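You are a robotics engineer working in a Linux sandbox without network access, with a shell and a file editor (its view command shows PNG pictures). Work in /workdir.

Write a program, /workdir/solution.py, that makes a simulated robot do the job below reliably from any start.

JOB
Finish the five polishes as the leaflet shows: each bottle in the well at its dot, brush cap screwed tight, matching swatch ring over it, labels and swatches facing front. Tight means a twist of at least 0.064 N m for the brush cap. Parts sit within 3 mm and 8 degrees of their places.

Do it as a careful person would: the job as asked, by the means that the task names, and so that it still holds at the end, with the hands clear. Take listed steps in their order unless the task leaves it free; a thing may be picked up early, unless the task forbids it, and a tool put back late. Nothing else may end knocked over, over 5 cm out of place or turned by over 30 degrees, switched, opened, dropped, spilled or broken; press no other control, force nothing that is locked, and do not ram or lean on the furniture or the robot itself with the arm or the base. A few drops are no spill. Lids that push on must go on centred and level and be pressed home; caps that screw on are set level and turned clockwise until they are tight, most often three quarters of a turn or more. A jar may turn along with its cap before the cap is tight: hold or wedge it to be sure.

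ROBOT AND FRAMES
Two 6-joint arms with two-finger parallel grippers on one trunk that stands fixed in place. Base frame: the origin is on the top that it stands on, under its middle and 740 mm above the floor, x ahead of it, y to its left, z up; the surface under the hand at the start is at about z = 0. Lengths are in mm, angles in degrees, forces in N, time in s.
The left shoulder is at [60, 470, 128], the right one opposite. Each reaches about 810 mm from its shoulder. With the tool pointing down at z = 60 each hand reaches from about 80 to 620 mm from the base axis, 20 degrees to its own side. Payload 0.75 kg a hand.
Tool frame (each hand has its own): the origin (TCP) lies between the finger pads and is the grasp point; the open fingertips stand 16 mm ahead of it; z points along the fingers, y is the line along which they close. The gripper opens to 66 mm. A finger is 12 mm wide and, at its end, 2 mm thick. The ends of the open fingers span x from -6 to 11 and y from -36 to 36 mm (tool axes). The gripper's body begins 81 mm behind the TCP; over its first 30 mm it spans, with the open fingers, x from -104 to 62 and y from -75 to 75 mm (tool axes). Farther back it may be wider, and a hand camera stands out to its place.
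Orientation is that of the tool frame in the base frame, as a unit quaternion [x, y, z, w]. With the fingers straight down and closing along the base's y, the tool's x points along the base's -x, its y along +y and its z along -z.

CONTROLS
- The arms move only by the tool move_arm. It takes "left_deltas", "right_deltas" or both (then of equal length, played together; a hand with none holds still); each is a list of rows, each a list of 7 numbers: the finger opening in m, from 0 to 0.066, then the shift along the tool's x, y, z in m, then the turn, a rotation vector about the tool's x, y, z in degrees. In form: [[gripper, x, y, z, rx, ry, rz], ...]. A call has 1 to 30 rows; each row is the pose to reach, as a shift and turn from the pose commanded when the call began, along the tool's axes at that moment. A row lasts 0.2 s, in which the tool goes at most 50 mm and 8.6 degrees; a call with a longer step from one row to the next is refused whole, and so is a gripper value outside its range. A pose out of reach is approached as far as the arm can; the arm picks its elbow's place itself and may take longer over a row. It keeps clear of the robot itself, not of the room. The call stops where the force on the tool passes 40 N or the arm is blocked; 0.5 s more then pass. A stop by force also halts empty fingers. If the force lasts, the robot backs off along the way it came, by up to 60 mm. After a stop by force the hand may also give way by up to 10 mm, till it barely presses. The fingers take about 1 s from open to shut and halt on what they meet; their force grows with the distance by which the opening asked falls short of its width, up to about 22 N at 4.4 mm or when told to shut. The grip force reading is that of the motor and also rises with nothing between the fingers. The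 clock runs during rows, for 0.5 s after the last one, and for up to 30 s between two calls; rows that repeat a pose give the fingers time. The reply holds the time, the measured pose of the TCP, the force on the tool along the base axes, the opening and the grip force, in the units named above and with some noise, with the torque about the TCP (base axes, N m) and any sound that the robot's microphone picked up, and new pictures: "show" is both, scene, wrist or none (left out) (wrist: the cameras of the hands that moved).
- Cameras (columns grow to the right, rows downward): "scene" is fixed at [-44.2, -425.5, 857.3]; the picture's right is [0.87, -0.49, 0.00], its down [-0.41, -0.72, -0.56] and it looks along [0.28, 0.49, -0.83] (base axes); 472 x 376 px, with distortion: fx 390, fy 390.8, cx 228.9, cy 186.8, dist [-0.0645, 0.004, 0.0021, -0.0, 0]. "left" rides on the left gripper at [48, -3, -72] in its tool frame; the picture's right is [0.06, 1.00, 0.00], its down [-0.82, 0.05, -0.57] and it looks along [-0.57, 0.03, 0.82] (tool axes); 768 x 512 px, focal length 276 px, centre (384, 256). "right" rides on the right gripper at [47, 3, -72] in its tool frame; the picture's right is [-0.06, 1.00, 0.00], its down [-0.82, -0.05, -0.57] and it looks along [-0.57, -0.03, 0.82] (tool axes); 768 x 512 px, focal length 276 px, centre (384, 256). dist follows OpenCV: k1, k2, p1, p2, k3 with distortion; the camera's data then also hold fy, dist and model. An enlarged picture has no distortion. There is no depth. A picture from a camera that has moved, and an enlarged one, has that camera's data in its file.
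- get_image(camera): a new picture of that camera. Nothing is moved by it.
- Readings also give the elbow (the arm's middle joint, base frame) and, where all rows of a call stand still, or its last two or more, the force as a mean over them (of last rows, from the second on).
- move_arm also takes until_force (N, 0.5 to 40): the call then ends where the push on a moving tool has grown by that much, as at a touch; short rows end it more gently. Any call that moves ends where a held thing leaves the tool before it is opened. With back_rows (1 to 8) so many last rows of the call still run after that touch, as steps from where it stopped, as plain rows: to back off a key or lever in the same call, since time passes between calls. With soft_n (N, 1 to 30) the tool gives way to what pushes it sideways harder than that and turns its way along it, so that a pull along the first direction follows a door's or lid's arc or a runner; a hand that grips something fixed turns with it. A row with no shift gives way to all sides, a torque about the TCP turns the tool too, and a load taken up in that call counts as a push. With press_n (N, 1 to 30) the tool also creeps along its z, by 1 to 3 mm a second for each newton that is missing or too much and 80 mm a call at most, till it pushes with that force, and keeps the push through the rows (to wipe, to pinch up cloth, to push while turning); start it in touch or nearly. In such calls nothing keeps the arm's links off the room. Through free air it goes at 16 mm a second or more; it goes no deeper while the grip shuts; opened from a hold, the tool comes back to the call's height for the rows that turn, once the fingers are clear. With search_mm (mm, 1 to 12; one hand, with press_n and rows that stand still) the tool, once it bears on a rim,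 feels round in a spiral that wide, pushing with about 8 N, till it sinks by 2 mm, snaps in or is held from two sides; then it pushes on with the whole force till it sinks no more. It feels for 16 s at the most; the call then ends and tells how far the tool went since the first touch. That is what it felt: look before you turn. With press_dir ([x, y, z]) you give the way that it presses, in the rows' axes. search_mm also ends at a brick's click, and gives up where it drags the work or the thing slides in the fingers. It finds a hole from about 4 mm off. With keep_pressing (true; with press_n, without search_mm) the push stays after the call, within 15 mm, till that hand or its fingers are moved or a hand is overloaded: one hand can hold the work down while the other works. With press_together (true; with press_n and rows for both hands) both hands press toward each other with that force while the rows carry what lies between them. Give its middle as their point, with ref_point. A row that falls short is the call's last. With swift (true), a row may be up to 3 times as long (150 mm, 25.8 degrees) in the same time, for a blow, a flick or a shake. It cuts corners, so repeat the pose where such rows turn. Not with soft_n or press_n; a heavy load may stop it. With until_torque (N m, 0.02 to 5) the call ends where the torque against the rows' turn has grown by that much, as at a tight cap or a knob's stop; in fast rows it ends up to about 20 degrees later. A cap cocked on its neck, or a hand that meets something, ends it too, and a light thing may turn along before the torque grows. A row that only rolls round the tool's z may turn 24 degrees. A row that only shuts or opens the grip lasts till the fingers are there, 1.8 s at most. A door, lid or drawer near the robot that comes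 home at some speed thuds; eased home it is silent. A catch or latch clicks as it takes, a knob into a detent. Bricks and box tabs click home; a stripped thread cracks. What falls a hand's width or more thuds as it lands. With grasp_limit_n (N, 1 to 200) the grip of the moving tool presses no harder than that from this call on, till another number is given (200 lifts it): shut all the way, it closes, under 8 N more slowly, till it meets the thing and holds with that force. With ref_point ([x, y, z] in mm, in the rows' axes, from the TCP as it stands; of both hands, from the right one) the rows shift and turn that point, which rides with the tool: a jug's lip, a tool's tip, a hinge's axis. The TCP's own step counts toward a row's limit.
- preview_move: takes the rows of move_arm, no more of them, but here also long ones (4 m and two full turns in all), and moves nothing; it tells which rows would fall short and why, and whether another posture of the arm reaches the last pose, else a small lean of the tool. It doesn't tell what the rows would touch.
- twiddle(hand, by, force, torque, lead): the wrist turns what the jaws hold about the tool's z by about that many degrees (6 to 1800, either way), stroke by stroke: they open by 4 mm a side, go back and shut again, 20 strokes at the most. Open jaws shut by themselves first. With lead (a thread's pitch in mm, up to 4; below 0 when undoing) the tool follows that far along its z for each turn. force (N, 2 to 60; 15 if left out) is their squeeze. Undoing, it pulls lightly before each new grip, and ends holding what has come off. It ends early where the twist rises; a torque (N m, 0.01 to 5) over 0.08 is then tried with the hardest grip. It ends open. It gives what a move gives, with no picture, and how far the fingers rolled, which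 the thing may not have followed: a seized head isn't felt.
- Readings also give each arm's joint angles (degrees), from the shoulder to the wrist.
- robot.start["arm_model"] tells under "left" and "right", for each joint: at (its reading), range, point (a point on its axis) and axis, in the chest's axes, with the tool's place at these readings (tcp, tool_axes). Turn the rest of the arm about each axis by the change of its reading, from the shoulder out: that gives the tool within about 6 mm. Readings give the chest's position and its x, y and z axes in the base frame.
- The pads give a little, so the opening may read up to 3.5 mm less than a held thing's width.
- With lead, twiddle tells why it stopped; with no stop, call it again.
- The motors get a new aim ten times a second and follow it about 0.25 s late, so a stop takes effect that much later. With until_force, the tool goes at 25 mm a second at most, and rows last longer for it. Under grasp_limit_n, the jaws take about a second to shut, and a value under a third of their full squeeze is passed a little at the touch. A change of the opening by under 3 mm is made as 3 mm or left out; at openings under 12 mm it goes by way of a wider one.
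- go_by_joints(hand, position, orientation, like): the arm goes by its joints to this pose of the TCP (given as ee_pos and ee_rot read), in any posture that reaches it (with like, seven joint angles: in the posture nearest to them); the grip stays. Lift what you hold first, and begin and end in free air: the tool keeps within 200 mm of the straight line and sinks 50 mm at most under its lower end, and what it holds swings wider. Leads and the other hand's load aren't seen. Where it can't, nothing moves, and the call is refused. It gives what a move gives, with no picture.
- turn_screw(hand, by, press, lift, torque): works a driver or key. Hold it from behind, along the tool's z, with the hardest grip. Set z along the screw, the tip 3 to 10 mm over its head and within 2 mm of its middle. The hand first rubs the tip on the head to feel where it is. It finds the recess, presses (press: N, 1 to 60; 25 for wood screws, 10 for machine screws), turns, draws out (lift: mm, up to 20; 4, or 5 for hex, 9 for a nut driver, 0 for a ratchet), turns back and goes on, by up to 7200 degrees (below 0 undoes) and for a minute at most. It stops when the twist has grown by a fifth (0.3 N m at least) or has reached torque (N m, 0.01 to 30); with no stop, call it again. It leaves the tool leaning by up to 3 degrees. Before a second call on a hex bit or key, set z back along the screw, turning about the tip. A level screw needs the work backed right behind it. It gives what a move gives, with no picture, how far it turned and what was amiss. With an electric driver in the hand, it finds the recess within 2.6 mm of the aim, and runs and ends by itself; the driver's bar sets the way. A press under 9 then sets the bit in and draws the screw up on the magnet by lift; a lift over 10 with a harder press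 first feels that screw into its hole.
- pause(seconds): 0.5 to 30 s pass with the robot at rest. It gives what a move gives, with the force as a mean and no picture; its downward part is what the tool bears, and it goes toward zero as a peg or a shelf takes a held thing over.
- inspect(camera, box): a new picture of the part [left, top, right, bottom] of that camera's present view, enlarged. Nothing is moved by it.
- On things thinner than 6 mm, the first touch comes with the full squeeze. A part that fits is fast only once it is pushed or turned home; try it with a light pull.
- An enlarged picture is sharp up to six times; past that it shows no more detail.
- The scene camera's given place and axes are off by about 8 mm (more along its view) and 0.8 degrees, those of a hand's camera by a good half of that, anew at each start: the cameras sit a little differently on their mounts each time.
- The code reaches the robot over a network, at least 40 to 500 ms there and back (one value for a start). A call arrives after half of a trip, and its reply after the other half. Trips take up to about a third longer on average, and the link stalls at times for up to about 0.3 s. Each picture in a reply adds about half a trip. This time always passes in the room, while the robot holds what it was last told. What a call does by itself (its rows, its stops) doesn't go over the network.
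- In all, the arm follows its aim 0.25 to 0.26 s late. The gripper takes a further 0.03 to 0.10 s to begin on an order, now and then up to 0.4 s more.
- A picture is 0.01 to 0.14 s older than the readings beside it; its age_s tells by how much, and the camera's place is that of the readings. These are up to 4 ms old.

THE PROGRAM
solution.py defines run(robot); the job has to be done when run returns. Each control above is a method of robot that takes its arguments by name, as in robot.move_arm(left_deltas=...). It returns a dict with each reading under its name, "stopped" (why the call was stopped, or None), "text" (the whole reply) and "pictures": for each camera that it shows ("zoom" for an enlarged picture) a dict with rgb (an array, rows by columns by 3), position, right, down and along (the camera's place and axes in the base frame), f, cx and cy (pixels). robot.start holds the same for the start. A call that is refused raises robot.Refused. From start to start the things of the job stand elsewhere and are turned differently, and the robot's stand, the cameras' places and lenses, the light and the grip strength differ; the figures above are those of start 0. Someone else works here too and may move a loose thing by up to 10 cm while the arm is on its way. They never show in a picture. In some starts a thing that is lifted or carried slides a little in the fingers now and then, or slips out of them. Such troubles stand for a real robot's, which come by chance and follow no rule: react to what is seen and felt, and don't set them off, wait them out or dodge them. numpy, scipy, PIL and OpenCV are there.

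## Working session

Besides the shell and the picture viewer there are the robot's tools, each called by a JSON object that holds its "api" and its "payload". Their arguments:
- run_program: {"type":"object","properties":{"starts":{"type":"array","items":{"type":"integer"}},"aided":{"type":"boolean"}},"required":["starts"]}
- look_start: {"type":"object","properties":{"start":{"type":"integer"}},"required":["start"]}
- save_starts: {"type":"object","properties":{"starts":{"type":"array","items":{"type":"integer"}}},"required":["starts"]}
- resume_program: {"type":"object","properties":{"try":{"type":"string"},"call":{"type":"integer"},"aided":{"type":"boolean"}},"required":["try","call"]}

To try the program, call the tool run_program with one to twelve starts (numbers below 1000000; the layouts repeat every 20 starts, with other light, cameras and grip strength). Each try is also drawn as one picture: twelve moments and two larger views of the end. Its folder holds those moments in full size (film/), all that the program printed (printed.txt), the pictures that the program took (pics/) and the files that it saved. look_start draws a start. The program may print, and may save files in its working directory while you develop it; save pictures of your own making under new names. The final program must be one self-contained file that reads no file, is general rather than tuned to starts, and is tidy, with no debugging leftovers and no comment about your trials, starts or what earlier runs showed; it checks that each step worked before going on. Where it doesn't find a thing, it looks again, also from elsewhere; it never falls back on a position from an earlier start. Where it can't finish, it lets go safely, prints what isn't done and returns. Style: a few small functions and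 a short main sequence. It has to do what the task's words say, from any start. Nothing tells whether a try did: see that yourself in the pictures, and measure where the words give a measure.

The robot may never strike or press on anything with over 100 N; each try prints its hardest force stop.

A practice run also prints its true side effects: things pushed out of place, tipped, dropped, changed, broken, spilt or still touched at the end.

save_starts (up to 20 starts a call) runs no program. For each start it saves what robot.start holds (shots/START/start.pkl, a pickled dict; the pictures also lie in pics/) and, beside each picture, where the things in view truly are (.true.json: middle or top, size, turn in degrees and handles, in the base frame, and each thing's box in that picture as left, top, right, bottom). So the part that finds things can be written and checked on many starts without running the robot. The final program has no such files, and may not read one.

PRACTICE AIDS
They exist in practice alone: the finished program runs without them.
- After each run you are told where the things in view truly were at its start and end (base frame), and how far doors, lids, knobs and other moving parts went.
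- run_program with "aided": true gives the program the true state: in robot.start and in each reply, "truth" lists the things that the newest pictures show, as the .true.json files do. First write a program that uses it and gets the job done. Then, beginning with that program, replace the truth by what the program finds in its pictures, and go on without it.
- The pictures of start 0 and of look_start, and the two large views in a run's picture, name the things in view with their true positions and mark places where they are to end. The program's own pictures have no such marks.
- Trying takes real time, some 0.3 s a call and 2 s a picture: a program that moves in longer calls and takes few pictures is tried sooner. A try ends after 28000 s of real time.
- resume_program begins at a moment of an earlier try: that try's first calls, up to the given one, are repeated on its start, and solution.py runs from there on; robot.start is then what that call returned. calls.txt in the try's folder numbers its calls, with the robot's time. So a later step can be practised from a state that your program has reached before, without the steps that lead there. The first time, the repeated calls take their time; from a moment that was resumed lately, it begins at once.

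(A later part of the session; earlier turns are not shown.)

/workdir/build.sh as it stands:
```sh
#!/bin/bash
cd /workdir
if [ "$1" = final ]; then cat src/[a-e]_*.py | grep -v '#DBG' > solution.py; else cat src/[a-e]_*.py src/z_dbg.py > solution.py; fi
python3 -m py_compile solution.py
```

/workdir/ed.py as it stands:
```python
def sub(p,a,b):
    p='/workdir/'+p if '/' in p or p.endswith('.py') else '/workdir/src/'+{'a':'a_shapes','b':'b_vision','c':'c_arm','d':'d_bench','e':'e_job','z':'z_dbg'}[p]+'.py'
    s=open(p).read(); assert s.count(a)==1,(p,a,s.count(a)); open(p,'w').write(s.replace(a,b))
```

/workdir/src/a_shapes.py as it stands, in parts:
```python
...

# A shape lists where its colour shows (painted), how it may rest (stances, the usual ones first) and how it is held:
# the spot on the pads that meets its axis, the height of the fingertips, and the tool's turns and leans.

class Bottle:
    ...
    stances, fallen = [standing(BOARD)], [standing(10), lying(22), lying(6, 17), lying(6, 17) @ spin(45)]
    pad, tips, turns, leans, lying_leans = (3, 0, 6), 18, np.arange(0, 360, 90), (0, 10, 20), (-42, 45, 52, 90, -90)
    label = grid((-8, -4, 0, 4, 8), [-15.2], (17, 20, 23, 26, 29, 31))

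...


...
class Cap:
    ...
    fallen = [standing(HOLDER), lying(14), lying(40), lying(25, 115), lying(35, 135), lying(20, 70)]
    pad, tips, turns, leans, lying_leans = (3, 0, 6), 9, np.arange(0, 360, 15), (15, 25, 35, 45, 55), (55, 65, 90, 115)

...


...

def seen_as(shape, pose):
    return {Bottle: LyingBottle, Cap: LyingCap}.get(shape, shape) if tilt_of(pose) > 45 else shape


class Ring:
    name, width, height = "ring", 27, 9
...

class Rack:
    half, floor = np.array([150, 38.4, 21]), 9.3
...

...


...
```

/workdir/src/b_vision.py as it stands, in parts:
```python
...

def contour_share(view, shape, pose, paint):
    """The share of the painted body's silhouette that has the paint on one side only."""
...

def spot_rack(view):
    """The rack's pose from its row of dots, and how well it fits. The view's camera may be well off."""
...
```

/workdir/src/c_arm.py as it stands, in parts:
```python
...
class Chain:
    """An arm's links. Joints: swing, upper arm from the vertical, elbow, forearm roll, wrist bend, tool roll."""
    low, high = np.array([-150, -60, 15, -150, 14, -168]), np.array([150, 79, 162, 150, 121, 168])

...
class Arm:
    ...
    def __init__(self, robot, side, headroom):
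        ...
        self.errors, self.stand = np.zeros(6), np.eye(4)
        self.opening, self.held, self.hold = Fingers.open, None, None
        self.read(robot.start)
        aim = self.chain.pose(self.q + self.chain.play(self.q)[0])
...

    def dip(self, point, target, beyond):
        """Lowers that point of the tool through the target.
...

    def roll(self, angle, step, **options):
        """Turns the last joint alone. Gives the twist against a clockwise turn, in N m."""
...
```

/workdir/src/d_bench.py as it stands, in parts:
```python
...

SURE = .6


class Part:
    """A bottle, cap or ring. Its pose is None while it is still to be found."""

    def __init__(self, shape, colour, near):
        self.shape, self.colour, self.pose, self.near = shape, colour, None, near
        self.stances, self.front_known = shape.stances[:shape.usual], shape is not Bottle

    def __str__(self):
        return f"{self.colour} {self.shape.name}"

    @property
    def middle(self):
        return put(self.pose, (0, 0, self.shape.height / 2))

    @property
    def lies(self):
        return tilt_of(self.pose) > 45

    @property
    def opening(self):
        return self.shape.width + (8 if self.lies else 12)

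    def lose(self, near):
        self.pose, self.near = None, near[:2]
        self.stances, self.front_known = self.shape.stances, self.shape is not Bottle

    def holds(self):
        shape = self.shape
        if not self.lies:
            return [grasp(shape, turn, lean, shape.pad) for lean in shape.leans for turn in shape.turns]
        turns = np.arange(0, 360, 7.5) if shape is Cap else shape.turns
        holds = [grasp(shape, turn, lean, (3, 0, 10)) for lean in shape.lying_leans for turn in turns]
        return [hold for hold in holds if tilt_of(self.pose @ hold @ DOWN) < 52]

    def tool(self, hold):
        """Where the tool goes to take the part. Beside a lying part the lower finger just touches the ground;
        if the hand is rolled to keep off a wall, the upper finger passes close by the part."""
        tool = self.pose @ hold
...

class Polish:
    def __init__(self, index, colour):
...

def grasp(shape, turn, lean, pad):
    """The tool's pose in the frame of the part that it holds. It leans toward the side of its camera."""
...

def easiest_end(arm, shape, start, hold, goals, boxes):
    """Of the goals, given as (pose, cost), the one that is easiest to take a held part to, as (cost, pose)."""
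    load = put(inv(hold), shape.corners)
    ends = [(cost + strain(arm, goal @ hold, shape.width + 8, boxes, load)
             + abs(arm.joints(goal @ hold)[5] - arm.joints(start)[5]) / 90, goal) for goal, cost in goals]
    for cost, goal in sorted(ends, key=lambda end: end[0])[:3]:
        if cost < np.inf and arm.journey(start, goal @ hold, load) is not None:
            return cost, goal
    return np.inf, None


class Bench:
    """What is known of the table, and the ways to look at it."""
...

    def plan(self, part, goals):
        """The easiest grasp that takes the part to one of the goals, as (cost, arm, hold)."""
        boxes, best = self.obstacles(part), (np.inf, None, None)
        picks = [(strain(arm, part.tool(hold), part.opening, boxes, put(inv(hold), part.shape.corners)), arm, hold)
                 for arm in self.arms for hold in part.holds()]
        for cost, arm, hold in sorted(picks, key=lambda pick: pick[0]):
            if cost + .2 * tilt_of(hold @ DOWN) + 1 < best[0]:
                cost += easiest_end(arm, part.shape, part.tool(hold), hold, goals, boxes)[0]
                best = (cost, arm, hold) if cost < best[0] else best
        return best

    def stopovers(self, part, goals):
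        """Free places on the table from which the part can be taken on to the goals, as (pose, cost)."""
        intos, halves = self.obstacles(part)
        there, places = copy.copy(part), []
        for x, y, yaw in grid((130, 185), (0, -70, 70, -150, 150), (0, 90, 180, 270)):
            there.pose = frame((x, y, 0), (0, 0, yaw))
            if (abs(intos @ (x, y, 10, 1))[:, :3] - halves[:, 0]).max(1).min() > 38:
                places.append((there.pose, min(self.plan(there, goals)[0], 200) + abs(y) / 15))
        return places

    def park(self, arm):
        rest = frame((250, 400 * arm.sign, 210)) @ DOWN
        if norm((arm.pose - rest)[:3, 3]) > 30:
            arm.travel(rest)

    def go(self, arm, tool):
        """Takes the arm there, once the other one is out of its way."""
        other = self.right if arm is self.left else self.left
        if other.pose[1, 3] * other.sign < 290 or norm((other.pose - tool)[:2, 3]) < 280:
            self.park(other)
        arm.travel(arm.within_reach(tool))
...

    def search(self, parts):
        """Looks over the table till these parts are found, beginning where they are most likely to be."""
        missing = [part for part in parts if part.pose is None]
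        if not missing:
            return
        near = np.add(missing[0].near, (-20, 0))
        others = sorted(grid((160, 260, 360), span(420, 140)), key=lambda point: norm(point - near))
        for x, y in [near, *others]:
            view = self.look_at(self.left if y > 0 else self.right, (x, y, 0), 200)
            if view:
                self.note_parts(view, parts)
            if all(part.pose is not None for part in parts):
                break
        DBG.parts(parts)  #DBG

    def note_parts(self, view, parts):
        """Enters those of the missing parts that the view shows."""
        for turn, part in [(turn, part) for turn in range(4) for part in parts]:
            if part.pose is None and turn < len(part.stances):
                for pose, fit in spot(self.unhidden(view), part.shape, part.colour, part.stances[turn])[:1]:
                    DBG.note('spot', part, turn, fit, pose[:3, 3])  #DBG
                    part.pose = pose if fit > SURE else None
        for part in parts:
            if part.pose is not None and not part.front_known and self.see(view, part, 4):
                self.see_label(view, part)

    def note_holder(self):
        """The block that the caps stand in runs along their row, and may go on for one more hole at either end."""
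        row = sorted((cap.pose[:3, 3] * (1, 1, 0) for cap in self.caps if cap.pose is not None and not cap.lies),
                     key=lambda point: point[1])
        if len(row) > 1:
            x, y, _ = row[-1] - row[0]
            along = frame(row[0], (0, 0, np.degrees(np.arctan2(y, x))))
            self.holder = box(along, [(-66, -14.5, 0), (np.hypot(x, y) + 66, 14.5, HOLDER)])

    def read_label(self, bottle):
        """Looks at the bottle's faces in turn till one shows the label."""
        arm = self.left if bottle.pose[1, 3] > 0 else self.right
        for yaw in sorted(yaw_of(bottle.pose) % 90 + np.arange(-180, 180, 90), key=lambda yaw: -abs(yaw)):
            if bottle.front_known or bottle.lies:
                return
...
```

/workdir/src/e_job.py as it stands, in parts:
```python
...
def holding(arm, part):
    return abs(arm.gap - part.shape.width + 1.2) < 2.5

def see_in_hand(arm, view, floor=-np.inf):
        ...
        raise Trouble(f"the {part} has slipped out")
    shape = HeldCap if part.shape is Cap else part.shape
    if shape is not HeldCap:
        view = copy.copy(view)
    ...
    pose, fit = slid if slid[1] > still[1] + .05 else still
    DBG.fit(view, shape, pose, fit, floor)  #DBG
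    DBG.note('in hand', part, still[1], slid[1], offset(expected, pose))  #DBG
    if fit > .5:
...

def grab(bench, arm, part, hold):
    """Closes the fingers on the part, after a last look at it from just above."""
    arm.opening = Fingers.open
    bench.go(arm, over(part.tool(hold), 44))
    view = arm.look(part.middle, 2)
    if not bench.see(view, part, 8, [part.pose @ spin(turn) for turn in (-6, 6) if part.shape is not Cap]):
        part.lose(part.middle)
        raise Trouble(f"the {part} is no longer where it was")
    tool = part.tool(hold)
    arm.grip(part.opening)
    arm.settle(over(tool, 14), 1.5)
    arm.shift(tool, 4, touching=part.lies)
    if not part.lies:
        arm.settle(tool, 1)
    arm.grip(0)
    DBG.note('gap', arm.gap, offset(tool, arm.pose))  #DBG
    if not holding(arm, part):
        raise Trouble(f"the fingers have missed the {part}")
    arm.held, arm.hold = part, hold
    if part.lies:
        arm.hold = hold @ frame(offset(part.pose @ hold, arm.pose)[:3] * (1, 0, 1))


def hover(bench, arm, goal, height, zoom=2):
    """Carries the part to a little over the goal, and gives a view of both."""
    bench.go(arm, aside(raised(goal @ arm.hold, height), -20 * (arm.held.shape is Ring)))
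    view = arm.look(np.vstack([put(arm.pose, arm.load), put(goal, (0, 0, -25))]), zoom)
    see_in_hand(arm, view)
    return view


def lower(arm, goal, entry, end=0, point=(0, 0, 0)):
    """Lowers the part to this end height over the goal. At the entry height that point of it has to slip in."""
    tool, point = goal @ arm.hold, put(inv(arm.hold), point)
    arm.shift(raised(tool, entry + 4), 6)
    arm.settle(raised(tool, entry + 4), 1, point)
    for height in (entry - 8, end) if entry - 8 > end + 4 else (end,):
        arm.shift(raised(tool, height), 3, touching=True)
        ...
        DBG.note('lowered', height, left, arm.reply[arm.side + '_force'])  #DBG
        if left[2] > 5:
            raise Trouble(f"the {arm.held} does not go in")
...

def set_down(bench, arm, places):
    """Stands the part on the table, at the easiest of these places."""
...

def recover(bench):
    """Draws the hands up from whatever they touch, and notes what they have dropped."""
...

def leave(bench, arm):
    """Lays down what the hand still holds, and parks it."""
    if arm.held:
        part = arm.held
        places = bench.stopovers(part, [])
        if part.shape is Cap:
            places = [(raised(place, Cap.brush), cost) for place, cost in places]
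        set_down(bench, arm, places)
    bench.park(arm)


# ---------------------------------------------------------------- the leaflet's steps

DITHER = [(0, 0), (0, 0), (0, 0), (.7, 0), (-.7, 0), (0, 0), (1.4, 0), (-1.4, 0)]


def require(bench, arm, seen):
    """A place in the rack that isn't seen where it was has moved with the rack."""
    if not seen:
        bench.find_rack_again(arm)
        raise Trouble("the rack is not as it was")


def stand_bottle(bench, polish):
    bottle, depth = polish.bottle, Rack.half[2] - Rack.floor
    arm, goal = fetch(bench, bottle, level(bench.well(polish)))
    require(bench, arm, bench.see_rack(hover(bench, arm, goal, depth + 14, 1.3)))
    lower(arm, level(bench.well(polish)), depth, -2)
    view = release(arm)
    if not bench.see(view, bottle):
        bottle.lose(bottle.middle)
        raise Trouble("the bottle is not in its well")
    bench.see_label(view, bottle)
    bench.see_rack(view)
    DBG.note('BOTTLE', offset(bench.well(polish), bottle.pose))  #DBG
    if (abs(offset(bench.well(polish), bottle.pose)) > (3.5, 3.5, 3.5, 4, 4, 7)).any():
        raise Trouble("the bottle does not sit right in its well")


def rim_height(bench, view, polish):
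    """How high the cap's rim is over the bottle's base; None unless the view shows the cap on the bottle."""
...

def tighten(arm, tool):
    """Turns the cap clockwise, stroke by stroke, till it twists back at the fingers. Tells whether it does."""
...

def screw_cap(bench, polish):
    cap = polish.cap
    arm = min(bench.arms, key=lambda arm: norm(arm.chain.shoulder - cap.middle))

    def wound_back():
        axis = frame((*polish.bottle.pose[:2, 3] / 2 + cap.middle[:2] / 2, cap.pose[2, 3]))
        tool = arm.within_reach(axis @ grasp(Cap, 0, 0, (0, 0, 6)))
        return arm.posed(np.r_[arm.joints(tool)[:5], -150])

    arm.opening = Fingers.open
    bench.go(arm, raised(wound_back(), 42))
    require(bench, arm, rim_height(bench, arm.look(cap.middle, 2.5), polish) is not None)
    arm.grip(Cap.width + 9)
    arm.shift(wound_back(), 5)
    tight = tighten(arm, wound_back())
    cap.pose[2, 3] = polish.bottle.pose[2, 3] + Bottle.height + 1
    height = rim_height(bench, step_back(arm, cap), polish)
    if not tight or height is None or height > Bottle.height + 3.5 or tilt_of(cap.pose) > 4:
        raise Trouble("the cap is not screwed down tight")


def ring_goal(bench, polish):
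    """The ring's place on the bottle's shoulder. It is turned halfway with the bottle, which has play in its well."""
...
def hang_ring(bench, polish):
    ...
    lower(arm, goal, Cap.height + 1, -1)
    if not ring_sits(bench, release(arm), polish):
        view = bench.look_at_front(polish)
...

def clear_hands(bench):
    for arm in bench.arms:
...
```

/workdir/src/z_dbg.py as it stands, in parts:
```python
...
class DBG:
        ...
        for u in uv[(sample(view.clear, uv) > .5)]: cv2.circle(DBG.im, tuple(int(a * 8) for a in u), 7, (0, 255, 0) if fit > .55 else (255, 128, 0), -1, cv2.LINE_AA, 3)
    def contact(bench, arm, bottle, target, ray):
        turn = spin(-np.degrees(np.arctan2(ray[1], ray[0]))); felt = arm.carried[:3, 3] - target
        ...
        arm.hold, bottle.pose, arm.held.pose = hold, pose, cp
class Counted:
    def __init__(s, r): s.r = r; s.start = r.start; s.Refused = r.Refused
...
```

```bash
cd /workdir && python3 - <<'E'
from ed import sub
import re
def between(f,a,b,new):
    p='/workdir/src/'+{'a':'a_shapes','b':'b_vision','c':'c_arm','d':'d_bench','e':'e_job','z':'z_dbg'}[f]+'.py'
    s=open(p).read(); assert s.count(a)==1,(a,s.count(a)); i=s.index(a); j=s.index(b,i+1) if b else len(s)
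    open(p,'w').write(s[:i]+new+s[j:])
open('ed.py','a').write('''
def between(f,a,b,new):
    p='/workdir/src/'+{'a':'a_shapes','b':'b_vision','c':'c_arm','d':'d_bench','e':'e_job','z':'z_dbg'}[f]+'.py'
    s=open(p).read(); assert s.count(a)==1,(a,s.count(a)); i=s.index(a); j=s.index(b,i+1) if b else len(s)
    open(p,'w').write(s[:i]+new+s[j:])
''')
# ---- shapes
sub('a','(-42, 45, 52, 90, -90)','(-42, 46, 52, 90, -90)')
sub('a','(55, 65, 90, 115)','(55, 65, 90, -90, 115)')
sub('a','''# A shape lists where its colour shows (painted), how it may rest (stances, the usual ones first) and how it is held:
''','''# A shape lists where its colour shows (painted), how it rests as a rule (stances) and after a fall, and how it is held:
''')
sub('a','''def seen_as(shape, pose):
    return {Bottle: LyingBottle, Cap: LyingCap}.get(shape, shape) if tilt_of(pose) > 45 else shape


''','')
sub('a','''class Rack:''','''def seen_as(shape, pose):
    return {Bottle: LyingBottle, Cap: LyingCap}.get(shape, shape) if tilt_of(pose) > 45 else shape


class Rack:''')
# ---- vision
between('b','def contour_share','def spot_rack','''def spot(view, shape, colour, stances, slack, count):
    """The pose and fit of the part that suits best, in one of these stances, one of so many patches of its colour."""
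    found = [(None, 0)]
    for stance in stances:
        middle = put(stance, seen_as(shape, stance).middle)
        yaw_sets = [shape.yaws] if tilt_of(stance) < 1 else np.arange(0, 360, 10).reshape(4, -1)
        for point in patches(view, view.paint(colour), middle[2], .8 * shape.width)[:count]:
            for yaws in yaw_sets:
                poses = [frame(point, (0, 0, yaw)) @ frame(-middle) @ stance for yaw in yaws]
                found.append(track(view, shape, colour, poses, 8 if shape is Ring else 18, slack))
    return max(found, key=lambda hit: hit[1])


''')
sub('b','''    DBG.fit(view, shape, pose, fit, floor)  #DBG
    return pose, fit * min''','''    if shape is LyingCap:
        pose = pose @ spin(-np.degrees(np.arctan2(pose[2, 0], pose[2, 1])))
    DBG.fit(view, shape, pose, fit, floor)  #DBG
    return pose, fit * min''')
# ---- arm
sub('c','np.array([150, 79, 162, 150, 121, 168])','np.array([150, 79, 149, 150, 121, 168])')
sub('c','''        self.opening, self.held, self.hold = Fingers.open, None, None
''','''        self.opening, self.held, self.hold, self.doubt = Fingers.open, None, None, 0
''')
between('c','    def dip(self','    def roll(self','''    def line_up(self, point, target):
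        """Turns the wrist till the shoulder alone can take that point of the tool to the target.

        The big joints move in jerks, so that only one of them at a time keeps to a fine line.
        """
        for attempt in range(4):
            shoulder, wrist = self.steer(point, target)
            if norm((put(self.posed(self.q + shoulder), point) - target)[:2]) < .35:
                break
            self.follow([self.posed(self.q + wrist)])
        DBG.note('lined up', attempt, (put(self.posed(self.q + self.steer(point, target)[0]), point) - target)[:2], 'over', (put(self.pose, point) - target)[2])  #DBG

    def nod(self, rise):
        """Raises or lowers the tool by the shoulder alone."""
        shoulder = self.steer((0, 0, 0), raised(self.pose, rise)[:3, 3])[0]
        self.follow([self.posed(self.q + shoulder * share) for share in (.4, .7, 1)], touching=rise < 0)

''')
# ---- bench
between('d','SURE = .6','class Polish','''SURE = .6
LUCK = np.random.default_rng(0)


class Part:
    """A bottle, cap or ring. Its pose is None while it is still to be found."""

    def __init__(self, shape, colour, near):
        self.shape, self.colour, self.pose, self.near = shape, colour, None, near
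        self.astray, self.front_known = False, shape is not Bottle

    def __str__(self):
        return f"{self.colour} {self.shape.name}"

    @property
    def middle(self):
        return put(self.pose, (0, 0, self.shape.height / 2))

    @property
    def lies(self):
        return tilt_of(self.pose) > 45

    @property
    def opening(self):
        return self.shape.width + (8 if self.lies and self.shape is Cap else 12)

    def lose(self, near):
        self.pose, self.near, self.astray, self.front_known = None, near[:2], True, self.shape is not Bottle

    def holds(self):
        shape = self.shape
        if not self.lies:
            return [grasp(shape, turn, lean, shape.pad) for lean in shape.leans for turn in shape.turns]
        holds = [grasp(shape, turn, lean, (3, 0, 8)) for lean in shape.lying_leans for turn in (0, 90, 180, 270)]
        return [hold for hold in holds if tilt_of(self.pose @ hold @ DOWN) < 55 and abs((self.pose @ hold)[2, 1]) < .4]

    def tool(self, hold):
        """Where the tool goes to take the part. Beside a lying part the fingers stay above the ground."""
        tool = self.pose @ hold
        sunk = self.middle[2] - self.shape.width / 2 - put(tool, Fingers.bulk(self.opening))[:, 2].min()
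        return tool @ frame((0, 0, max(sunk, 0) / tool[2, 2])) if self.lies else tool

    def approach(self, arm, hold, boxes):
        """The easiest way to get the fingers round the part, as (cost, tool). Round a cap they may roll off a wall."""
        rolls = (0, 12, -12, 23, -23) if self.lies and self.shape is Cap and tilt_of(hold @ DOWN) > 80 else (0,)
        tools = [self.tool(spin(roll) @ hold) for roll in rolls]
        tools = [frame(4 * overhang(tool)) @ tool for tool in tools]
        load = put(inv(hold), self.shape.corners)
        return min(((strain(arm, tool, self.opening, boxes, load), tool) for tool in tools), key=cost_of)


''')
sub('d','''def grasp(shape, turn''','''def cost_of(way):
    return way[0]


def overhang(tool):
    """The level way from the higher finger to the lower one, times the sine of the hand's roll."""
    return -tool[:3, 1] * (1, 1, 0) * tool[2, 1]


def grasp(shape, turn''')
between('d','def easiest_end','class Bench','''def easiest_end(arm, shape, start, hold, goals, boxes):
    """Of the goals, given as (cost, pose), the one that is easiest to take a held part to."""
    load = put(inv(hold), shape.corners)
    ends = [(cost + strain(arm, goal @ hold, shape.width + 8, boxes, load) + arm.doubt * LUCK.random()
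             + abs(arm.joints(goal @ hold)[5] - arm.joints(start)[5]) / 90, goal) for cost, goal in goals]
    for cost, goal in sorted(ends, key=cost_of)[:3]:
        if cost < np.inf and arm.journey(start, goal @ hold, load) is not None:
            return cost, goal
    return np.inf, None


''')
between('d','    def plan(self','    def park(self','''    def plan(self, part, goals):
        """The easiest grasp that takes the part to one of the goals, as (cost, arm, hold)."""
        boxes, best = self.obstacles(part), (np.inf, None, None)
        picks = [(part.approach(arm, hold, boxes)[0] + arm.doubt * LUCK.random(), arm, hold)
                 for arm in self.arms for hold in part.holds()]
        for cost, arm, hold in sorted(picks, key=cost_of):
            if cost + (0 if part.lies else .2 * tilt_of(hold @ DOWN)) + 1 < best[0]:
                cost += easiest_end(arm, part.shape, part.tool(hold), hold, goals, boxes)[0]
                best = min(best, (cost, arm, hold), key=cost_of)
        return best

    def free_places(self, part, tilt):
        """Poses in which the part, tilted by so much, has the table to itself; the nearest come first."""
        intos, halves = self.obstacles(part)
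        stance = lying(0, tilt) @ frame(-part.shape.corners.mean(0))
        stance = raised(stance, -put(stance, part.shape.corners)[:, 2].min())
        spots = sorted(grid((130, 185), (0, -70, 70, -150, 150), [0]), key=lambda spot: norm(spot - part.middle))
        return [frame(spot, (0, 0, yaw)) @ stance for spot in spots for yaw in range(0, 360, 45 if tilt else 90)
                if (abs(intos @ (*spot, 1))[:, :3] - halves[:, 0]).max(1).min() > 38]

    def stages(self, part, goals):
        """The goals; then places to stand the part on the way there; then places to lay it on the way to those."""
        yield goals if part.front_known else []
        for tilt in {Bottle: (0, 90), Cap: (90,), Ring: (0,)}[part.shape]:
            there, places = copy.copy(part), []
            for there.pose in self.free_places(part, tilt)[:40]:
                places.append((min(self.plan(there, goals)[0], 200) + abs(there.pose[1, 3]) / 15, there.pose))
            yield places
            goals = places

''')
between('d','    def search(self, parts)','    def note_holder','''    def search(self, parts):
        """Looks over the table till these parts are found, beginning where they are most likely to be."""
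        missing = [part for part in parts if part.pose is None]
        if not missing:
            return
        near = np.add(missing[0].near, (-20, 0))
        others = sorted(grid((160, 260, 360), span(420, 140)), key=lambda point: norm(point - near))
        for x, y in [near, *others]:
            arm = self.left if y > 0 else self.right
            view = self.look_at(arm, (x, y, 0), 200)
            if view:
                self.note_parts(view, missing)
                for part in missing:
                    self.note_stray(arm, view, part)
            if all(part.pose is not None for part in parts):
                break
        for part in missing:
            part.astray = part.pose is None
        DBG.parts(parts)  #DBG

    def note_parts(self, view, parts):
        """Enters those of the missing parts that the view shows as they rest as a rule, and the labels that it shows."""
        for turn, part in [(turn, part) for turn in range(2) for part in parts]:
            if part.pose is None and not part.astray:
                pose, fit = spot(self.unhidden(view), part.shape, part.colour, part.shape.stances[turn:][:1], STANDING, 10)
                DBG.note('spot', part, turn, fit, pose is not None and pose[:3, 3])  #DBG
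                part.pose = pose if fit > SURE else None
        for part in parts:
            if part.pose is not None and not part.front_known and self.see(view, part, 4):
                self.see_label(view, part)

    def note_stray(self, arm, view, part):
        """Looks closely at each patch in the colour of a part that has gone astray, and at what it may have struck."""
        for point in patches(self.unhidden(view), view.paint(part.colour), 25, part.shape.width)[:4]:
            if part.pose is None and part.astray and point[0] < 480:
                close = arm.look(point, 4)
                pose, fit = spot(self.unhidden(close), part.shape, part.colour, part.shape.fallen, FALLEN, 2)
                DBG.note('stray', part, fit, pose is not None and (pose[:3, 3].round(), round(tilt_of(pose))))  #DBG
                if fit > .72:
                    part.pose = pose
                    for other in self.resting():
                        if other is not part and norm(other.middle - part.middle) < 60:
                            self.see(view, other, 8)

''')
E
grep -n "def lying\|def standing" -A2 src/a_shapes.py | head; grep -n "plan(\|easiest_end\|stopovers\|goals" src/e_job.py
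```

```text
117:def standing(height):
118-    return frame((0, 0, height))
119-
--
121:def lying(height, tilt=90):
122-    return frame((0, 0, height), (tilt, 0, 0))
123-
108:    place = easiest_end(arm, part.shape, arm.pose, arm.hold, places, bench.obstacles())[1]
123:    goals = [(goal @ spin(turn), 0) for turn in (Cap.turns if part.shape is Cap else [0])]
131:            cost, arm, hold = bench.plan(part, goals if part.front_known else [])
133:                places = bench.stopovers(part, goals)
134:                cost, arm, hold = min((cost, arm, hold), bench.plan(part, places), key=lambda way: way[0])
140:        cost, end = easiest_end(arm, part.shape, arm.pose, arm.hold, goals, bench.obstacles())
146:        set_down(bench, arm, places or bench.stopovers(part, goals))
165:        places = bench.stopovers(part, [])
252:        _, arm, hold = bench.plan(cap, [(cap.pose, 0)])
```

```bash
cd /workdir && for f in src/[a-e]_*.py; do python3 -m py_compile $f && echo ok $f; done; grep -n "def stages\|def free_places\|def note_stray\|def approach\|def overhang\|def nod\|def line_up\|def stopovers\|def dip\|def contour_share" src/*.py; grep -n "stopovers\|\.dip(" src/*.py
```

```text
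ok src/a_shapes.py
ok src/b_vision.py
ok src/c_arm.py
ok src/d_bench.py
ok src/e_job.py
src/c_arm.py:202:    def line_up(self, point, target):
src/c_arm.py:214:    def nod(self, rise):
src/d_bench.py:47:    def approach(self, arm, hold, boxes):
src/d_bench.py:71:def overhang(tool):
src/d_bench.py:150:    def free_places(self, part, tilt):
src/d_bench.py:159:    def stages(self, part, goals):
src/d_bench.py:305:    def note_stray(self, arm, view, part):
src/e_job.py:133:                places = bench.stopovers(part, goals)
src/e_job.py:146:        set_down(bench, arm, places or bench.stopovers(part, goals))
src/e_job.py:165:        places = bench.stopovers(part, [])
src/e_job.py:236:            arm.dip(rim, target, 6)
```

```bash
cd /workdir && python3 - <<'E'
from ed import sub, between
sub('e','''    return abs(arm.gap - part.shape.width + 1.2) < 2.5''','''    return -3.7 < arm.gap - part.shape.width < 3''')
sub('e','''    shape = HeldCap if part.shape is Cap else part.shape
''','''    shape = HeldCap if part.shape is Cap else seen_as(part.shape, arm.hold @ DOWN)
''')
between('e','def grab(','def hover(','''def grab(bench, arm, part, hold):
    """Closes the fingers on the part, after a last look at it from just above."""
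    arm.opening, boxes = Fingers.open, bench.obstacles(part)
    bench.go(arm, over(part.approach(arm, hold, boxes)[1], 44))
    view = arm.look(part.middle, 2)
    if not bench.see(view, part, 8, [part.pose @ spin(turn) for turn in (-6, 6) if part.shape is not Cap]):
        part.lose(part.middle)
        raise Trouble(f"the {part} is no longer where it was")
    tool = part.approach(arm, hold, boxes)[1]
    arm.grip(part.opening)
    arm.settle(over(tool, 14), 1.5)
    if part.lies and part.shape is Cap:
        scoop(arm, tool, part.tool(hold))
    else:
        arm.shift(tool, 4)
        arm.settle(tool, 1)
    arm.grip(0)
    DBG.note('gap', arm.gap, offset(tool, arm.pose))  #DBG
    if not holding(arm, part):
        raise Trouble(f"the fingers have missed the {part}")
    arm.held, arm.hold = part, hold @ frame(offset(part.pose @ hold, arm.pose)[:3] * (1, 0, 1))


def scoop(arm, tool, righted):
    """Goes down to the ground round a lying cap. A rolled hand then rights itself, which rolls the cap off the wall."""
    arm.shift(over(tool, -1), 3, touching=True)
    DBG.note('scoop', np.degrees(np.arcsin(tool[2, 1])), offset(tool, arm.pose), arm.reply[arm.side + '_force'])  #DBG
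    DBG.peek(arm)  #DBG
    if norm(overhang(tool)) > .1:
        arm.opening = Cap.width + 3
        arm.shift(frame(35 * overhang(tool)) @ righted, 3, touching=True)
        DBG.note('swept', offset(frame(35 * overhang(tool)) @ righted, arm.pose), arm.reply[arm.side + '_force'])  #DBG
        DBG.peek(arm)  #DBG


''')
sub('e','if entry - 8 > end + 4 else','if entry - 8 > end + 8 else')
sub('e','        if left[2] > 5:','        if left[2] > 5 - min(height, 0):')
between('e','def set_down(','def recover(','''def set_down(bench, arm, place):
    part = arm.held
    hover(bench, arm, place, 15, 1.5)
    lower(arm, place, 0, -4)
    if not bench.see(release(arm), part, 8):
        part.lose(place[:3, 3])


def pick_up(bench, part, goals):
    """Lifts the part with the hand and grasp that take it to the goals most easily, or to a place on the way."""
    bench.search([part])
    if part.pose is None:
        raise Trouble(f"the {part} is nowhere to be seen")
    bench.read_label(part)
    cost, arm, hold = np.inf, None, None
    for ends in bench.stages(part, goals):
        cost, arm, hold = min((cost, arm, hold), bench.plan(part, ends), key=cost_of)
        if cost < 60:
            break
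    if arm is None:
        raise Trouble(f"neither hand can take the {part}")
    DBG.note('PLAN', part, len(ends), cost, arm.side, 'lean', tilt_of(hold @ DOWN), arm.joints(part.tool(hold)))  #DBG
    grab(bench, arm, part, hold)
    arm.shift(arm.within_reach(over(arm.pose, 35)), 6)
    return arm


def next_stop(bench, arm, stages):
    """The easiest end for the held part in the first of these stages that the hand can reach, and that stage."""
    for ends in stages:
        cost, end = easiest_end(arm, arm.held.shape, arm.pose, arm.hold, ends, bench.obstacles())
        if end is not None:
            DBG.note('END', cost, end[:3, 3], tilt_of(end), arm.joints(end @ arm.hold))  #DBG
            return end, ends
    raise Trouble(f"the hand can take the {arm.held} nowhere")


def fetch(bench, part, goal):
    """Gets the part into a hand that can take it to the goal, by way of the table if need be.

    Gives the arm and the goal, which for a cap is turned to suit the hand.
    """
    goals = [(0, goal @ spin(turn)) for turn in (Cap.turns if part.shape is Cap else [0])]
    for _ in range(5):
        arm = next((arm for arm in bench.arms if arm.held is part), None) or pick_up(bench, part, goals)
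        end, stage = next_stop(bench, arm, bench.stages(part, goals))
        if stage is goals:
            return arm, end
        set_down(bench, arm, end)
    raise Trouble(f"the {part} can't be brought to its place")


''')
between('e','def leave(','def tighten(','''def leave(bench, arm):
    """Lays down what the hand still holds, and parks it."""
    part = arm.held
    if part:
        stages = ([(0, place @ spin(turn)) for place in bench.free_places(part, tilt) for turn in part.shape.turns]
                  for tilt in ((90, 65, 0) if part.shape is Cap else (0, 90)))
        set_down(bench, arm, next_stop(bench, arm, stages)[0])
    bench.park(arm)


# ---------------------------------------------------------------- the leaflet's steps

def require(bench, arm, seen):
    """A place in the rack that isn't seen where it was has moved with the rack."""
    if not seen:
        bench.find_rack_again(arm)
        raise Trouble("the rack is not as it was")


def confirmed(bench, polish, part, test, view=None):
    """Tells whether the part passes the test, in the view at hand or else in one from the front."""
    if view and test(bench, view, polish):
        return True
    view = bench.look_at_front(polish)
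    if test(bench, view, polish):
        return True
    if not bench.see(view, part, 8):
        part.lose(part.middle)
    return False


def bottle_sits(bench, view, polish):
    """Tells whether the view shows the bottle down in its well, its label to the front."""
    if not bench.see(view, polish.bottle, 8):
        return False
    bench.see_label(view, polish.bottle)
    bench.see_rack(view)
    DBG.note('BOTTLE', offset(bench.well(polish), polish.bottle.pose))  #DBG
    return (abs(offset(bench.well(polish), polish.bottle.pose)) < (3.5, 3.5, 3.5, 4, 4, 7)).all()


def stand_bottle(bench, polish):
    bottle, depth = polish.bottle, Rack.half[2] - Rack.floor
    arm, goal = fetch(bench, bottle, level(bench.well(polish)))
    require(bench, arm, bench.see_rack(hover(bench, arm, goal, depth + 14, 1.3)))
    lower(arm, level(bench.well(polish)) @ frame(LUCK.uniform(-.1, .1, 3) * arm.doubt), depth, -2)
    if not confirmed(bench, polish, bottle, bottle_sits, release(arm)):
        raise Trouble("the bottle does not sit right in its well")


def see_bottle(bench, view, polish, poses=()):
    """Looks for the bottle in its well, or else in one of these poses."""
    well, bottle = level(bench.well(polish)), polish.bottle
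    bottle.pose = well @ spin(np.clip(yaw_of(inv(well) @ bottle.pose), -5, 5))
    return bench.see(view, bottle, 8, poses)


def rim_height(bench, view, polish):
    """How high the cap's rim is over the bottle's shoulder; infinite unless the view shows the cap on the bottle."""
    polish.cap.pose = level(bench.well(polish, Bottle.height + 5))
    if not (bench.see(view, polish.cap, 10) and see_bottle(bench, view, polish)):
        return np.inf
    shoulder, rim = put(polish.bottle.pose, (0, 0, Bottle.height)), polish.cap.pose[:3, 3]
    DBG.note('RIM', Bottle.height + view.height_over(shoulder, rim), rim - shoulder, tilt_of(polish.cap.pose), tilt_of(polish.bottle.pose))  #DBG
    return view.height_over(shoulder, rim) if norm((rim - shoulder)[:2]) < 5 else np.inf


def cap_is_on(bench, view, polish):
    return rim_height(bench, view, polish) < Bottle.neck - Bottle.height - 2.5


def cap_is_down(bench, view, polish):
    return rim_height(bench, view, polish) < 3.5 and tilt_of(polish.cap.pose) < 4


def neck_aim(view, neck, felt):
    """Where to set the cap next. The heights felt so far tell the neck's depth in the view; the aim spirals out."""
    ray = (neck - view.camera[:3, 3]) / norm(neck - view.camera[:3, 3])
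    higher = np.clip(np.median(felt) - neck[2], -3, 3) if felt else 0
    spiral = put(spin(137.5 * len(felt)), (.3 * np.sqrt(max(len(felt) - 3, 0)), 0, 0))
    return neck + ray * higher * ray[2] / (ray[2] ** 2 + .1) + spiral


def peck(bench, arm, polish):
    """Sets the cap lightly on the neck, again and again, till it slips over it. Its brush is in the bottle.

    Once on, the cap may hold the bottle and lift it.
    """
    felt, sunk = [], False
    for _ in range(40):
        view = arm.look(put(arm.carried, [(0, 0, -30), (0, 0, 15)]), 3)
        see_in_hand(arm, view, bench.well(polish, Bottle.neck)[2, 3])
        rim = arm.carried[:3, 3]
        hanging = frame(rim - (0, 0, Bottle.neck - 4.5), (0, 0, yaw_of(polish.bottle.pose)))
        seen = see_bottle(bench, view, polish, [hanging])
        neck = put(polish.bottle.pose, (0, 0, Bottle.neck))
        DBG.note('hovering', rim - neck, 'over', view.height_over(neck, rim), 'tilt', tilt_of(arm.carried))  #DBG
        if view.height_over(neck, rim) < -2.5 if seen else sunk:
            return
        if not seen or norm((rim - neck)[:2]) > 5:
            raise Trouble("the brush has missed the bottle")
        aim = neck_aim(view, neck, felt)
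        if tilt_of(arm.carried) > 2.5 or rim[2] < aim[2] + 4:
            arm.shift(frame(aim + (0, 0, 9), (0, 0, yaw_of(arm.carried))) @ arm.hold, 3)
        arm.line_up(inv(arm.hold)[:3, 3], aim)
        arm.nod(aim[2] - 6 - arm.carried[2, 3])
        felt.append(arm.carried[2, 3])
        sunk = felt[-1] < aim[2] - 2.5
        DBG.note('PECK', len(felt), 'in' if sunk else 'no', arm.carried[:3, 3] - aim, 'aim', aim - neck)  #DBG
        if not sunk:
            arm.nod(9)
    raise Trouble("the cap does not slip over the neck")


def choose_cap(bench, polish):
    """The cap that is in a hand or on this bottle already, or else the free one that is easiest to take."""
    bench.search(bench.caps)
    taken = [other.cap for other in bench.polishes if other is not polish]
    free = [cap for cap in bench.caps if cap.pose is not None and cap not in taken]
    if not free:
        raise Trouble("there is no cap to be seen")
    return min(free, key=lambda cap: (cap in bench.resting() and not on_neck(bench, polish, cap), cap.lies, -cap.pose[1, 3]))


def on_neck(bench, polish, cap):
    return cap in bench.resting() and norm(offset(bench.well(polish, Bottle.neck), cap.pose)[:3]) < 14


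def seat_cap(bench, polish):
    cap = polish.cap = choose_cap(bench, polish)
    if on_neck(bench, polish, cap):
        _, arm, hold = bench.plan(cap, [(0, cap.pose)])
        if arm is None:
            raise Trouble("neither hand can take the cap")
        grab(bench, arm, cap, hold)
        arm.nod(8)
    else:
        arm, neck = fetch(bench, cap, level(bench.well(polish, Bottle.neck)))
        require(bench, arm, see_bottle(bench, hover(bench, arm, neck, Cap.brush + 9, 2.5), polish))
        neck[:3, 3] = put(polish.bottle.pose, (0, 0, Bottle.neck))
        lower(arm, neck, Cap.brush, 10, (0, 0, -Cap.brush))
    peck(bench, arm, polish)
    arm.nod(min(bench.well(polish, Bottle.neck - 8)[2, 3] - arm.carried[2, 3], -1))
    if not confirmed(bench, polish, cap, cap_is_on, release(arm)):
        raise Trouble("the cap has not slipped over the neck")


''')
between('e','def screw_cap(','def ring_goal(','''def screw_cap(bench, polish):
    if polish.fault and not confirmed(bench, polish, polish.cap, cap_is_on):
        seat_cap(bench, polish)
    cap = polish.cap
    arm = min(bench.arms, key=lambda arm: norm(arm.chain.shoulder - cap.middle))

    def wound_back():
        tool = arm.within_reach(frame(cap.middle - (0, 0, Cap.height / 2)) @ grasp(Cap, 0, 0, (0, 0, 6)))
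        return arm.posed(np.r_[arm.joints(tool)[:5], -150])

    arm.opening = Fingers.open
    bench.go(arm, raised(wound_back(), 42))
    require(bench, arm, bench.see(arm.look(cap.middle, 2.5), cap, 10))
    arm.grip(Cap.width + 9)
    arm.shift(wound_back(), 5)
    tight = tighten(arm, wound_back())
    view = step_back(arm, cap)
    if not (tight and confirmed(bench, polish, cap, cap_is_down, view)):
        raise Trouble("the cap is not screwed down tight")


''')
between('e','    if not ring_sits(bench, release(arm), polish):','def clear_hands(','''    if not confirmed(bench, polish, ring, ring_sits, release(arm)):
        raise Trouble("the ring does not sit right")


def attempt(bench, step, polish):
    """Tries the step a few times, each time with more chance in the choice of ways. Tells whether it has worked."""
    for doubt in (0, 0, 5, 10, 15):
        bench.left.doubt = bench.right.doubt = doubt
        try:
            if polish.fault:
                recover(bench)
            DBG.note('=====', step.__name__, polish.colour)  #DBG
            step(bench, polish)
            polish.fault = None
            return True
        except (Trouble, bench.left.robot.Refused) as trouble:
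            polish.fault = str(trouble)
            DBG.note('TROUBLE', trouble)  #DBG
    clear_hands(bench)
    return False


def work_through(bench, step, polishes):
    """Does the step for each polish that is in order so far. One that it fails with is put off till after the others."""
    queue = [polish for polish in polishes if polish.fault is None]
    for _ in range(3):
        queue = [polish for polish in queue if not attempt(bench, step, polish)]


''')
between('z','    def contact(','class Counted','''    def peek(arm):
        q = arm.q; arm.look(arm.pose[:3, 3], 1.5); arm.q = q
''')
E
./build.sh && cat fake.py | head -150
```

```text
"""Crude stand-in for the simulator: for catching exceptions and logic errors only."""
import sys, os, pickle, time, colorsys
sys.path.insert(0, '/workdir')
exec(open('/workdir/solution.py').read())
from truth import things
RGB = dict(red=(190, 25, 30), yellow=(225, 195, 40), teal=(25, 150, 145), purple=(110, 50, 160), pink=(235, 130, 180), gold=(190, 140, 70))
class Refused(Exception): pass
class Thing:
    def __init__(s, shape, colour, pose): s.shape, s.colour, s.pose, s.turned, s.on = shape, colour, pose, 0, None
class Fake:
    Refused = Refused
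    def __init__(s, n, events=()):
        s.rng = np.random.default_rng(n); s.events = dict(events); s.n = 0; s.grabs = 0
        s.start = pickle.load(open(f'/workdir/shots/{n % 20}/start.pkl', 'rb')); T = things(n); s.t = 0
        P = lambda t, z: frame((*t['centre'][:2], z), (0, 0, t['yaw']))
        s.rack = P([t for t in T if 'rack' in t['name']][0], 0); s.things = []
        for c, t in zip(s.rng.permutation(Rack.colours), [t for t in T if 'bottle' in t['name']]): s.things.append(Thing(Bottle, c, P(t, 6)))
        for c, t in zip(s.rng.permutation(Rack.colours), [t for t in T if 'ring' in t['name']]): s.things.append(Thing(Ring, c, P(t, 6) @ frame((0, 2, 0))))
        for t in [t for t in T if 'cap' in t['name']]:
            s.things.append(Thing(Cap, 'gold', P(t, 38) if t['tilt'] < 9 else frame(t['centre'], (0, 0, t['yaw'] + 90)) @ frame(turn=(91, 0, 0)) @ frame((0, 0, -3))))
        row = sorted((t.pose[:3, 3] * (1, 1, 0) for t in s.things if t.shape is Cap and tilt_of(t.pose) < 9), key=lambda p: p[1]); x, y, _ = row[-1] - row[0]
        s.holder = put(frame(row[0], (0, 0, np.degrees(np.arctan2(y, x)))), grid((-20, np.hypot(x, y) + 20), (-14.5, 14.5), (0, 38)))
        s.arms = {}
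        for side in ('left', 'right'):
            a = Arm(s, side, None); a.err = s.rng.normal(size=6) * (.4, .5, .5, 1.5, 1.5, 1.5); a.tm = a.given_mount @ frame(s.rng.normal(size=3) * 2, s.rng.normal(size=3) * .2)
            a.thing = None; a.gap = 66; a.tz = 0; s.arms[side] = a
        print('things', len(s.things))
    def true(s, a): return a.chain.pose(a.q + a.err)
    def support(s, t):
        """lowest z of origin"""
        p = t.pose[:3, 3]; r = put(inv(s.rack), p); inrack = (abs(r[:2]) < Rack.half[:2] + 10).all()
        if tilt_of(t.pose) > 45: return 14
        if t.shape is Bottle:
            if inrack:
                d = abs(Rack.wells[:, :2] - r[:2]).max(1); return 9.3 if d.min() < 2.5 or p[2] < 19 else 21
            return 6 if p[0] > 215 and abs(p[1]) > 150 else 0
        for b in s.things:
            if b.shape is Bottle and b is not t and put(inv(s.rack), b.pose[:3, 3])[2] < 22 and b.pose[2, 3] > 8:
                d = norm((b.pose[:3, 3] - p)[:2]); z = b.pose[2, 3]
                if t.shape is Cap and d < 8:
                    if d < .9 or t.on is b: return z + 42 - 5 * min(t.turned, 720) / 720
                    return z + 47
                if t.shape is Ring and d < 10: return z + 36 if d < 2.5 or p[2] < z + 68 else z + 71
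        if t.shape is Cap: return 38 if p[0] > 215 and p[1] < -120 else 28
        return 21 if inrack else 6 if p[0] > 215 and abs(p[1]) > 150 else 0
    def move_arm(s, left_deltas=None, right_deltas=None, until_torque=None, **k):
        side = 'left' if left_deltas is not None else 'right'; rows = np.array(left_deltas or right_deltas); a = s.arms[side]; stopped = None
        if 'press_n' in k: rows = np.array([np.r_[rows[0, 0], np.array(k['press_dir']) * .002 * i, 0, 0, 0] for i in range(1, 9)])
        steps = np.diff(np.vstack([np.zeros(7), rows]), axis=0)[:, 1:]
        if len(rows) > 30 or len(rows) < 1 or rows[:, 0].max() > .066 or rows[:, 0].min() < 0: raise Refused('rows %d' % len(rows))
        for i, st in enumerate(steps):
            if norm(st[:3]) > .05 or norm(st[3:]) > (24 if norm(st[:5]) < 1e-9 else 8.6): print('REFUSED', i, st); raise Refused('long row')
        p0 = a.chain.pose(a.aim); a.tz = 0
        for row in rows:
            s.t += .2; aim = a.chain.joints(p0 @ frame(row[1:4] * 1000, row[4:]))
            if (aim < Chain.low - 8).any() or (aim > Chain.high + 8).any(): print('LIMIT', side, aim)
            a.aim = aim; sag, band = a.chain.play(aim); q5 = a.q[5]
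            a.q = np.clip(a.q, aim - sag - band, aim - sag + band) + s.rng.normal(size=6) * .02 * (abs(row[1:]).max() > 0); t = a.thing
            if t:
                if t.shape is Cap and t.on:
                    t.turned += max(a.q[5] - q5, 0); a.tz = .065 if t.turned < 720 else .25
                    if until_torque and t.turned > 720: stopped = 'torque'; a.aim = a.q; break
                    t.pose[2, 3] = s.support(t)
                else:
                    t.pose = s.true(a) @ inv(t.hold); pen = s.support(t) - t.pose[2, 3]
                    if pen > 0: a.q = a.chain.joints(raised(s.true(a), pen)) - a.err; t.pose = s.true(a) @ inv(t.hold)
                    if t.shape is Cap:
                        for b in s.things:
                            if b.shape is Bottle and norm((b.pose - t.pose)[:2, 3]) < 3 and t.pose[2, 3] < b.pose[2, 3] + 42.5: t.on = b
                    if s.events.get(('drop', s.grabs)) and t.pose[2, 3] > 70:
                        s.events.pop(('drop', s.grabs)); a.thing = None; a.gap = 0; stopped = 'the held thing left the tool'; a.aim = a.q; print('DROP', t.shape.name)
                        t.pose = frame((*t.pose[:2, 3] + s.rng.normal(size=2) * 10, 0), (0, 0, s.rng.uniform(0, 360))) @ (standing(6) if t.shape is Ring else lying(14 if t.shape is Cap else 21)); break
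        o = rows[-1, 0] * 1000
        if a.thing and o > a.gap + 1:
            t, a.thing = a.thing, None; t.pose = level(t.pose); t.pose[2, 3] = s.support(t); r = put(inv(s.rack), t.pose[:3, 3])
            if t.shape is Bottle and t.pose[2, 3] == 9.3:
                w = Rack.wells[abs(Rack.wells[:, 0] - r[0]).argmin()]; t.pose[:3, 3] = put(s.rack, w + np.clip(r - w, -.9, .9))
            for b in s.things:
                if t.shape is not Bottle and b.shape is Bottle and norm((b.pose - t.pose)[:2, 3]) < 4 and t.pose[2, 3] < b.pose[2, 3] + 44: t.pose[:2, 3] = b.pose[:2, 3]
        if not a.thing:
            tool = s.true(a); before, a.gap = a.gap, o
            for t in sorted(s.things, key=lambda t: -t.shape.width) if o < 5 < before else []:
                pts = put(inv(tool) @ t.pose, grid([0], [0], np.arange(0, t.shape.height, 1.)))
                k = norm(pts - (3, 0, 8), axis=1).argmin()
                if abs(pts[k] - (3, 0, 8))[[0, 2]].max() < 7.5 + 3 * (tilt_of(t.pose) > 45) and abs(pts[k, 1]) < 8:
                    if t.on and t.turned < 90: t.on = t.on
                    if not t.on: t.pose = frame(-tool[:3, 1] * pts[k, 1]) @ t.pose
                    a.thing, t.hold, a.gap = t, inv(t.pose) @ tool, t.shape.width - 1; s.grabs += not t.on; s.t += 1
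                    if s.events.pop(('shove', s.grabs), None):
                        u = [u for u in s.things if u.shape is t.shape and u is not t and u.pose[2, 3] < 7][0]; u.pose = frame((-70, 30, -6)) @ u.pose; print('SHOVE', u.shape.name, u.colour)
                    break
        s.t += .9
        return s.reply(stopped)
    def reply(s, stopped=None, pictures=None):
        r = dict(t=s.t, stopped=stopped, text='', pictures=pictures)
        for side, a in s.arms.items():
            p = a.chain.pose(a.q)
            r.update({side + '_ee_pos': p[:3, 3].round(1), side + '_ee_rot': Rotation.from_matrix(p[:3, :3]).as_quat().round(3), side + '_finger_gap': a.gap, side + '_force': np.zeros(3), side + '_joint angles': [0] * 7, side + '_torque': np.array([0, 0, a.tz])})
        return r
    def render(s, side, box=None):
        a = s.arms[side]; cam = s.true(a) @ a.tm; f, c = a.lens.focal, a.lens.centre; eye = cam[:3, 3]
        if box: z = 768 / (box[2] - box[0]); f, c = f * z, (c - box[:2] + .5) * z - .5
        im = np.full((512, 768, 3), (120, 125, 130), 'u1'); ci = inv(cam)
        def fill(points, colour):
            p = put(ci, points)
            if p[:, 2].min() < 3: p = p[p[:, 2] > 3]
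            if len(p) < 3: return
            uv = np.clip(p[:, :2] / p[:, 2:] * f + c, -20000, 20000); h = cv2.convexHull(uv.astype('f4'))[:, 0]
            cv2.fillConvexPoly(big, ((h * 3 + 1) * 16).astype('i4'), tuple(int(x) for x in colour), cv2.LINE_8, 4)
        big = cv2.resize(im, None, fx=3, fy=3)
        H = lambda *k: hoop(*k)[:, :3]
        fill(put(s.rack, grid((-150, 150), (-38.4, 38.4), (0, 21))), (150, 150, 150)); fill(put(s.rack, grid((-150, 150), (-38.4, 38.4), [21])), (200, 200, 200))
        for d, w, col in zip(Rack.dots, Rack.wells, Rack.colours):
            fill(put(s.rack, H(8.7, 21, 32, d[:2])), RGB[col]); fill(put(s.rack, grid((-15.85, 15.85), (-15.85, 15.85), [21]) + w * (1, 1, 0)), (130, 130, 130))
        fill(s.holder, (70, 70, 80))
        def key(t): return (-round(norm((t.pose[:3, 3] - eye)[:2]) / 12) if not any(t is b.thing for b in s.arms.values()) else 99, t.pose[2, 3] + (t.shape is Cap) * 5)
        def sort(t):
            base = [b for b in s.things if b.shape is Bottle and norm((b.pose - t.pose)[:2, 3]) < 6]
            return (key(base[0] if base and key(t)[0] < 99 else t)[0], key(t)[1])
        for t in sorted(s.things, key=sort):
            col = np.array(RGB[t.colour]); P = lambda p: put(t.pose, p); e = put(inv(t.pose), eye)
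            if t.shape is Bottle:
                b = P(Bottle.body); b[:, 2] = np.maximum(b[:, 2], 21 if t.pose[2, 3] == 9.3 else 0); fill(b, col * .8); fill(P(rounded_square(13.5, 36)), col)
                if e[1] < -15: fill(P(grid((-11, 11), [-15], (14, 33))), (235, 235, 235))
                fill(P(np.vstack([H(6.08, 36), H(6.08, 47)])), col * .55); fill(P(H(6.08, 47)), col * .9 + 20); fill(P(H(4.37, 47)), col * .3)
            if t.shape is Cap:
                if t.pose[2, 3] > 66 or tilt_of(t.pose) > 45: fill(P(np.vstack([H(1.4, -28 if t.pose[2, 3] > 84 or tilt_of(t.pose) > 45 else -8), H(1.4, 0)])), (20, 20, 20))
                fill(P(Cap.body), col * .8)
                if e[2] > 34: fill(P(H(7.2, 34, 32)), col * 1.15)
            if t.shape is Ring:
                if e[1] > 0: fill(P(Ring.swatch), col)
                for k in range(36):
                    a0, a1 = np.radians([k * 10, k * 10 + 10.5]); u = np.array([[np.cos(a0), np.sin(a0), 0], [np.cos(a1), np.sin(a1), 0]])
                    fill(P(np.vstack([u * r + (0, 0, z) for r in (9.75, 13.5) for z in (0, 9)])), (170, 170, 170))
                for k in range(36):
                    a0, a1 = np.radians([k * 10, k * 10 + 10.5]); u = np.array([[np.cos(a0), np.sin(a0), 0], [np.cos(a1), np.sin(a1), 0]])
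                    fill(P(np.vstack([u * r + (0, 0, 9) for r in (9.75, 13.5)])), (225, 225, 225))
                if e[1] <= 0: fill(P(Ring.swatch), col)
        for sd in (1, -1): fill(put(s.true(a), np.vstack([Fingers.corners(a.gap), [[-25, a.gap / 2 + 8, -60], [13, a.gap / 2 + 25, -40]]]) * (1, sd, 1)), (15, 15, 15))
        im = cv2.resize(big, (768, 512), interpolation=cv2.INTER_AREA); im = np.clip(im + s.rng.normal(size=im.shape) * 1.5, 0, 255).astype('u1')
        g = a.chain.pose(a.q) @ a.given_mount; s.t += .5
        return dict(rgb=im, position=g[:3, 3], right=g[:3, 0], down=g[:3, 1], along=g[:3, 2], f=f, cx=c[0], cy=c[1])
    def go_by_joints(s, hand, position, orientation, like):
        a = s.arms[hand]; p = frame(position); p[:3, :3] = Rotation.from_quat(orientation).as_matrix(); a.aim = a.chain.joints(p); return s.reply()
    def pause(s, seconds): s.t += seconds; return s.reply()
    def get_image(s, camera): return s.reply(pictures={camera: s.render(camera)})
    def inspect(s, camera, box): return s.reply(pictures={'zoom': s.render(camera, box)})
if __name__ == '__main__':
    n = int(sys.argv[1]); os.makedirs(f'/workdir/fake/{n}', exist_ok=True); os.chdir(f'/workdir/fake/{n}'); os.system('rm -f v*.jpg'); DBG.f = open('log.txt', 'w')
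    r = Fake(n, [((a.split(':')[0], int(a.split(':')[1])), 1) for a in sys.argv[2:]]); t0 = time.time(); run(r)
```

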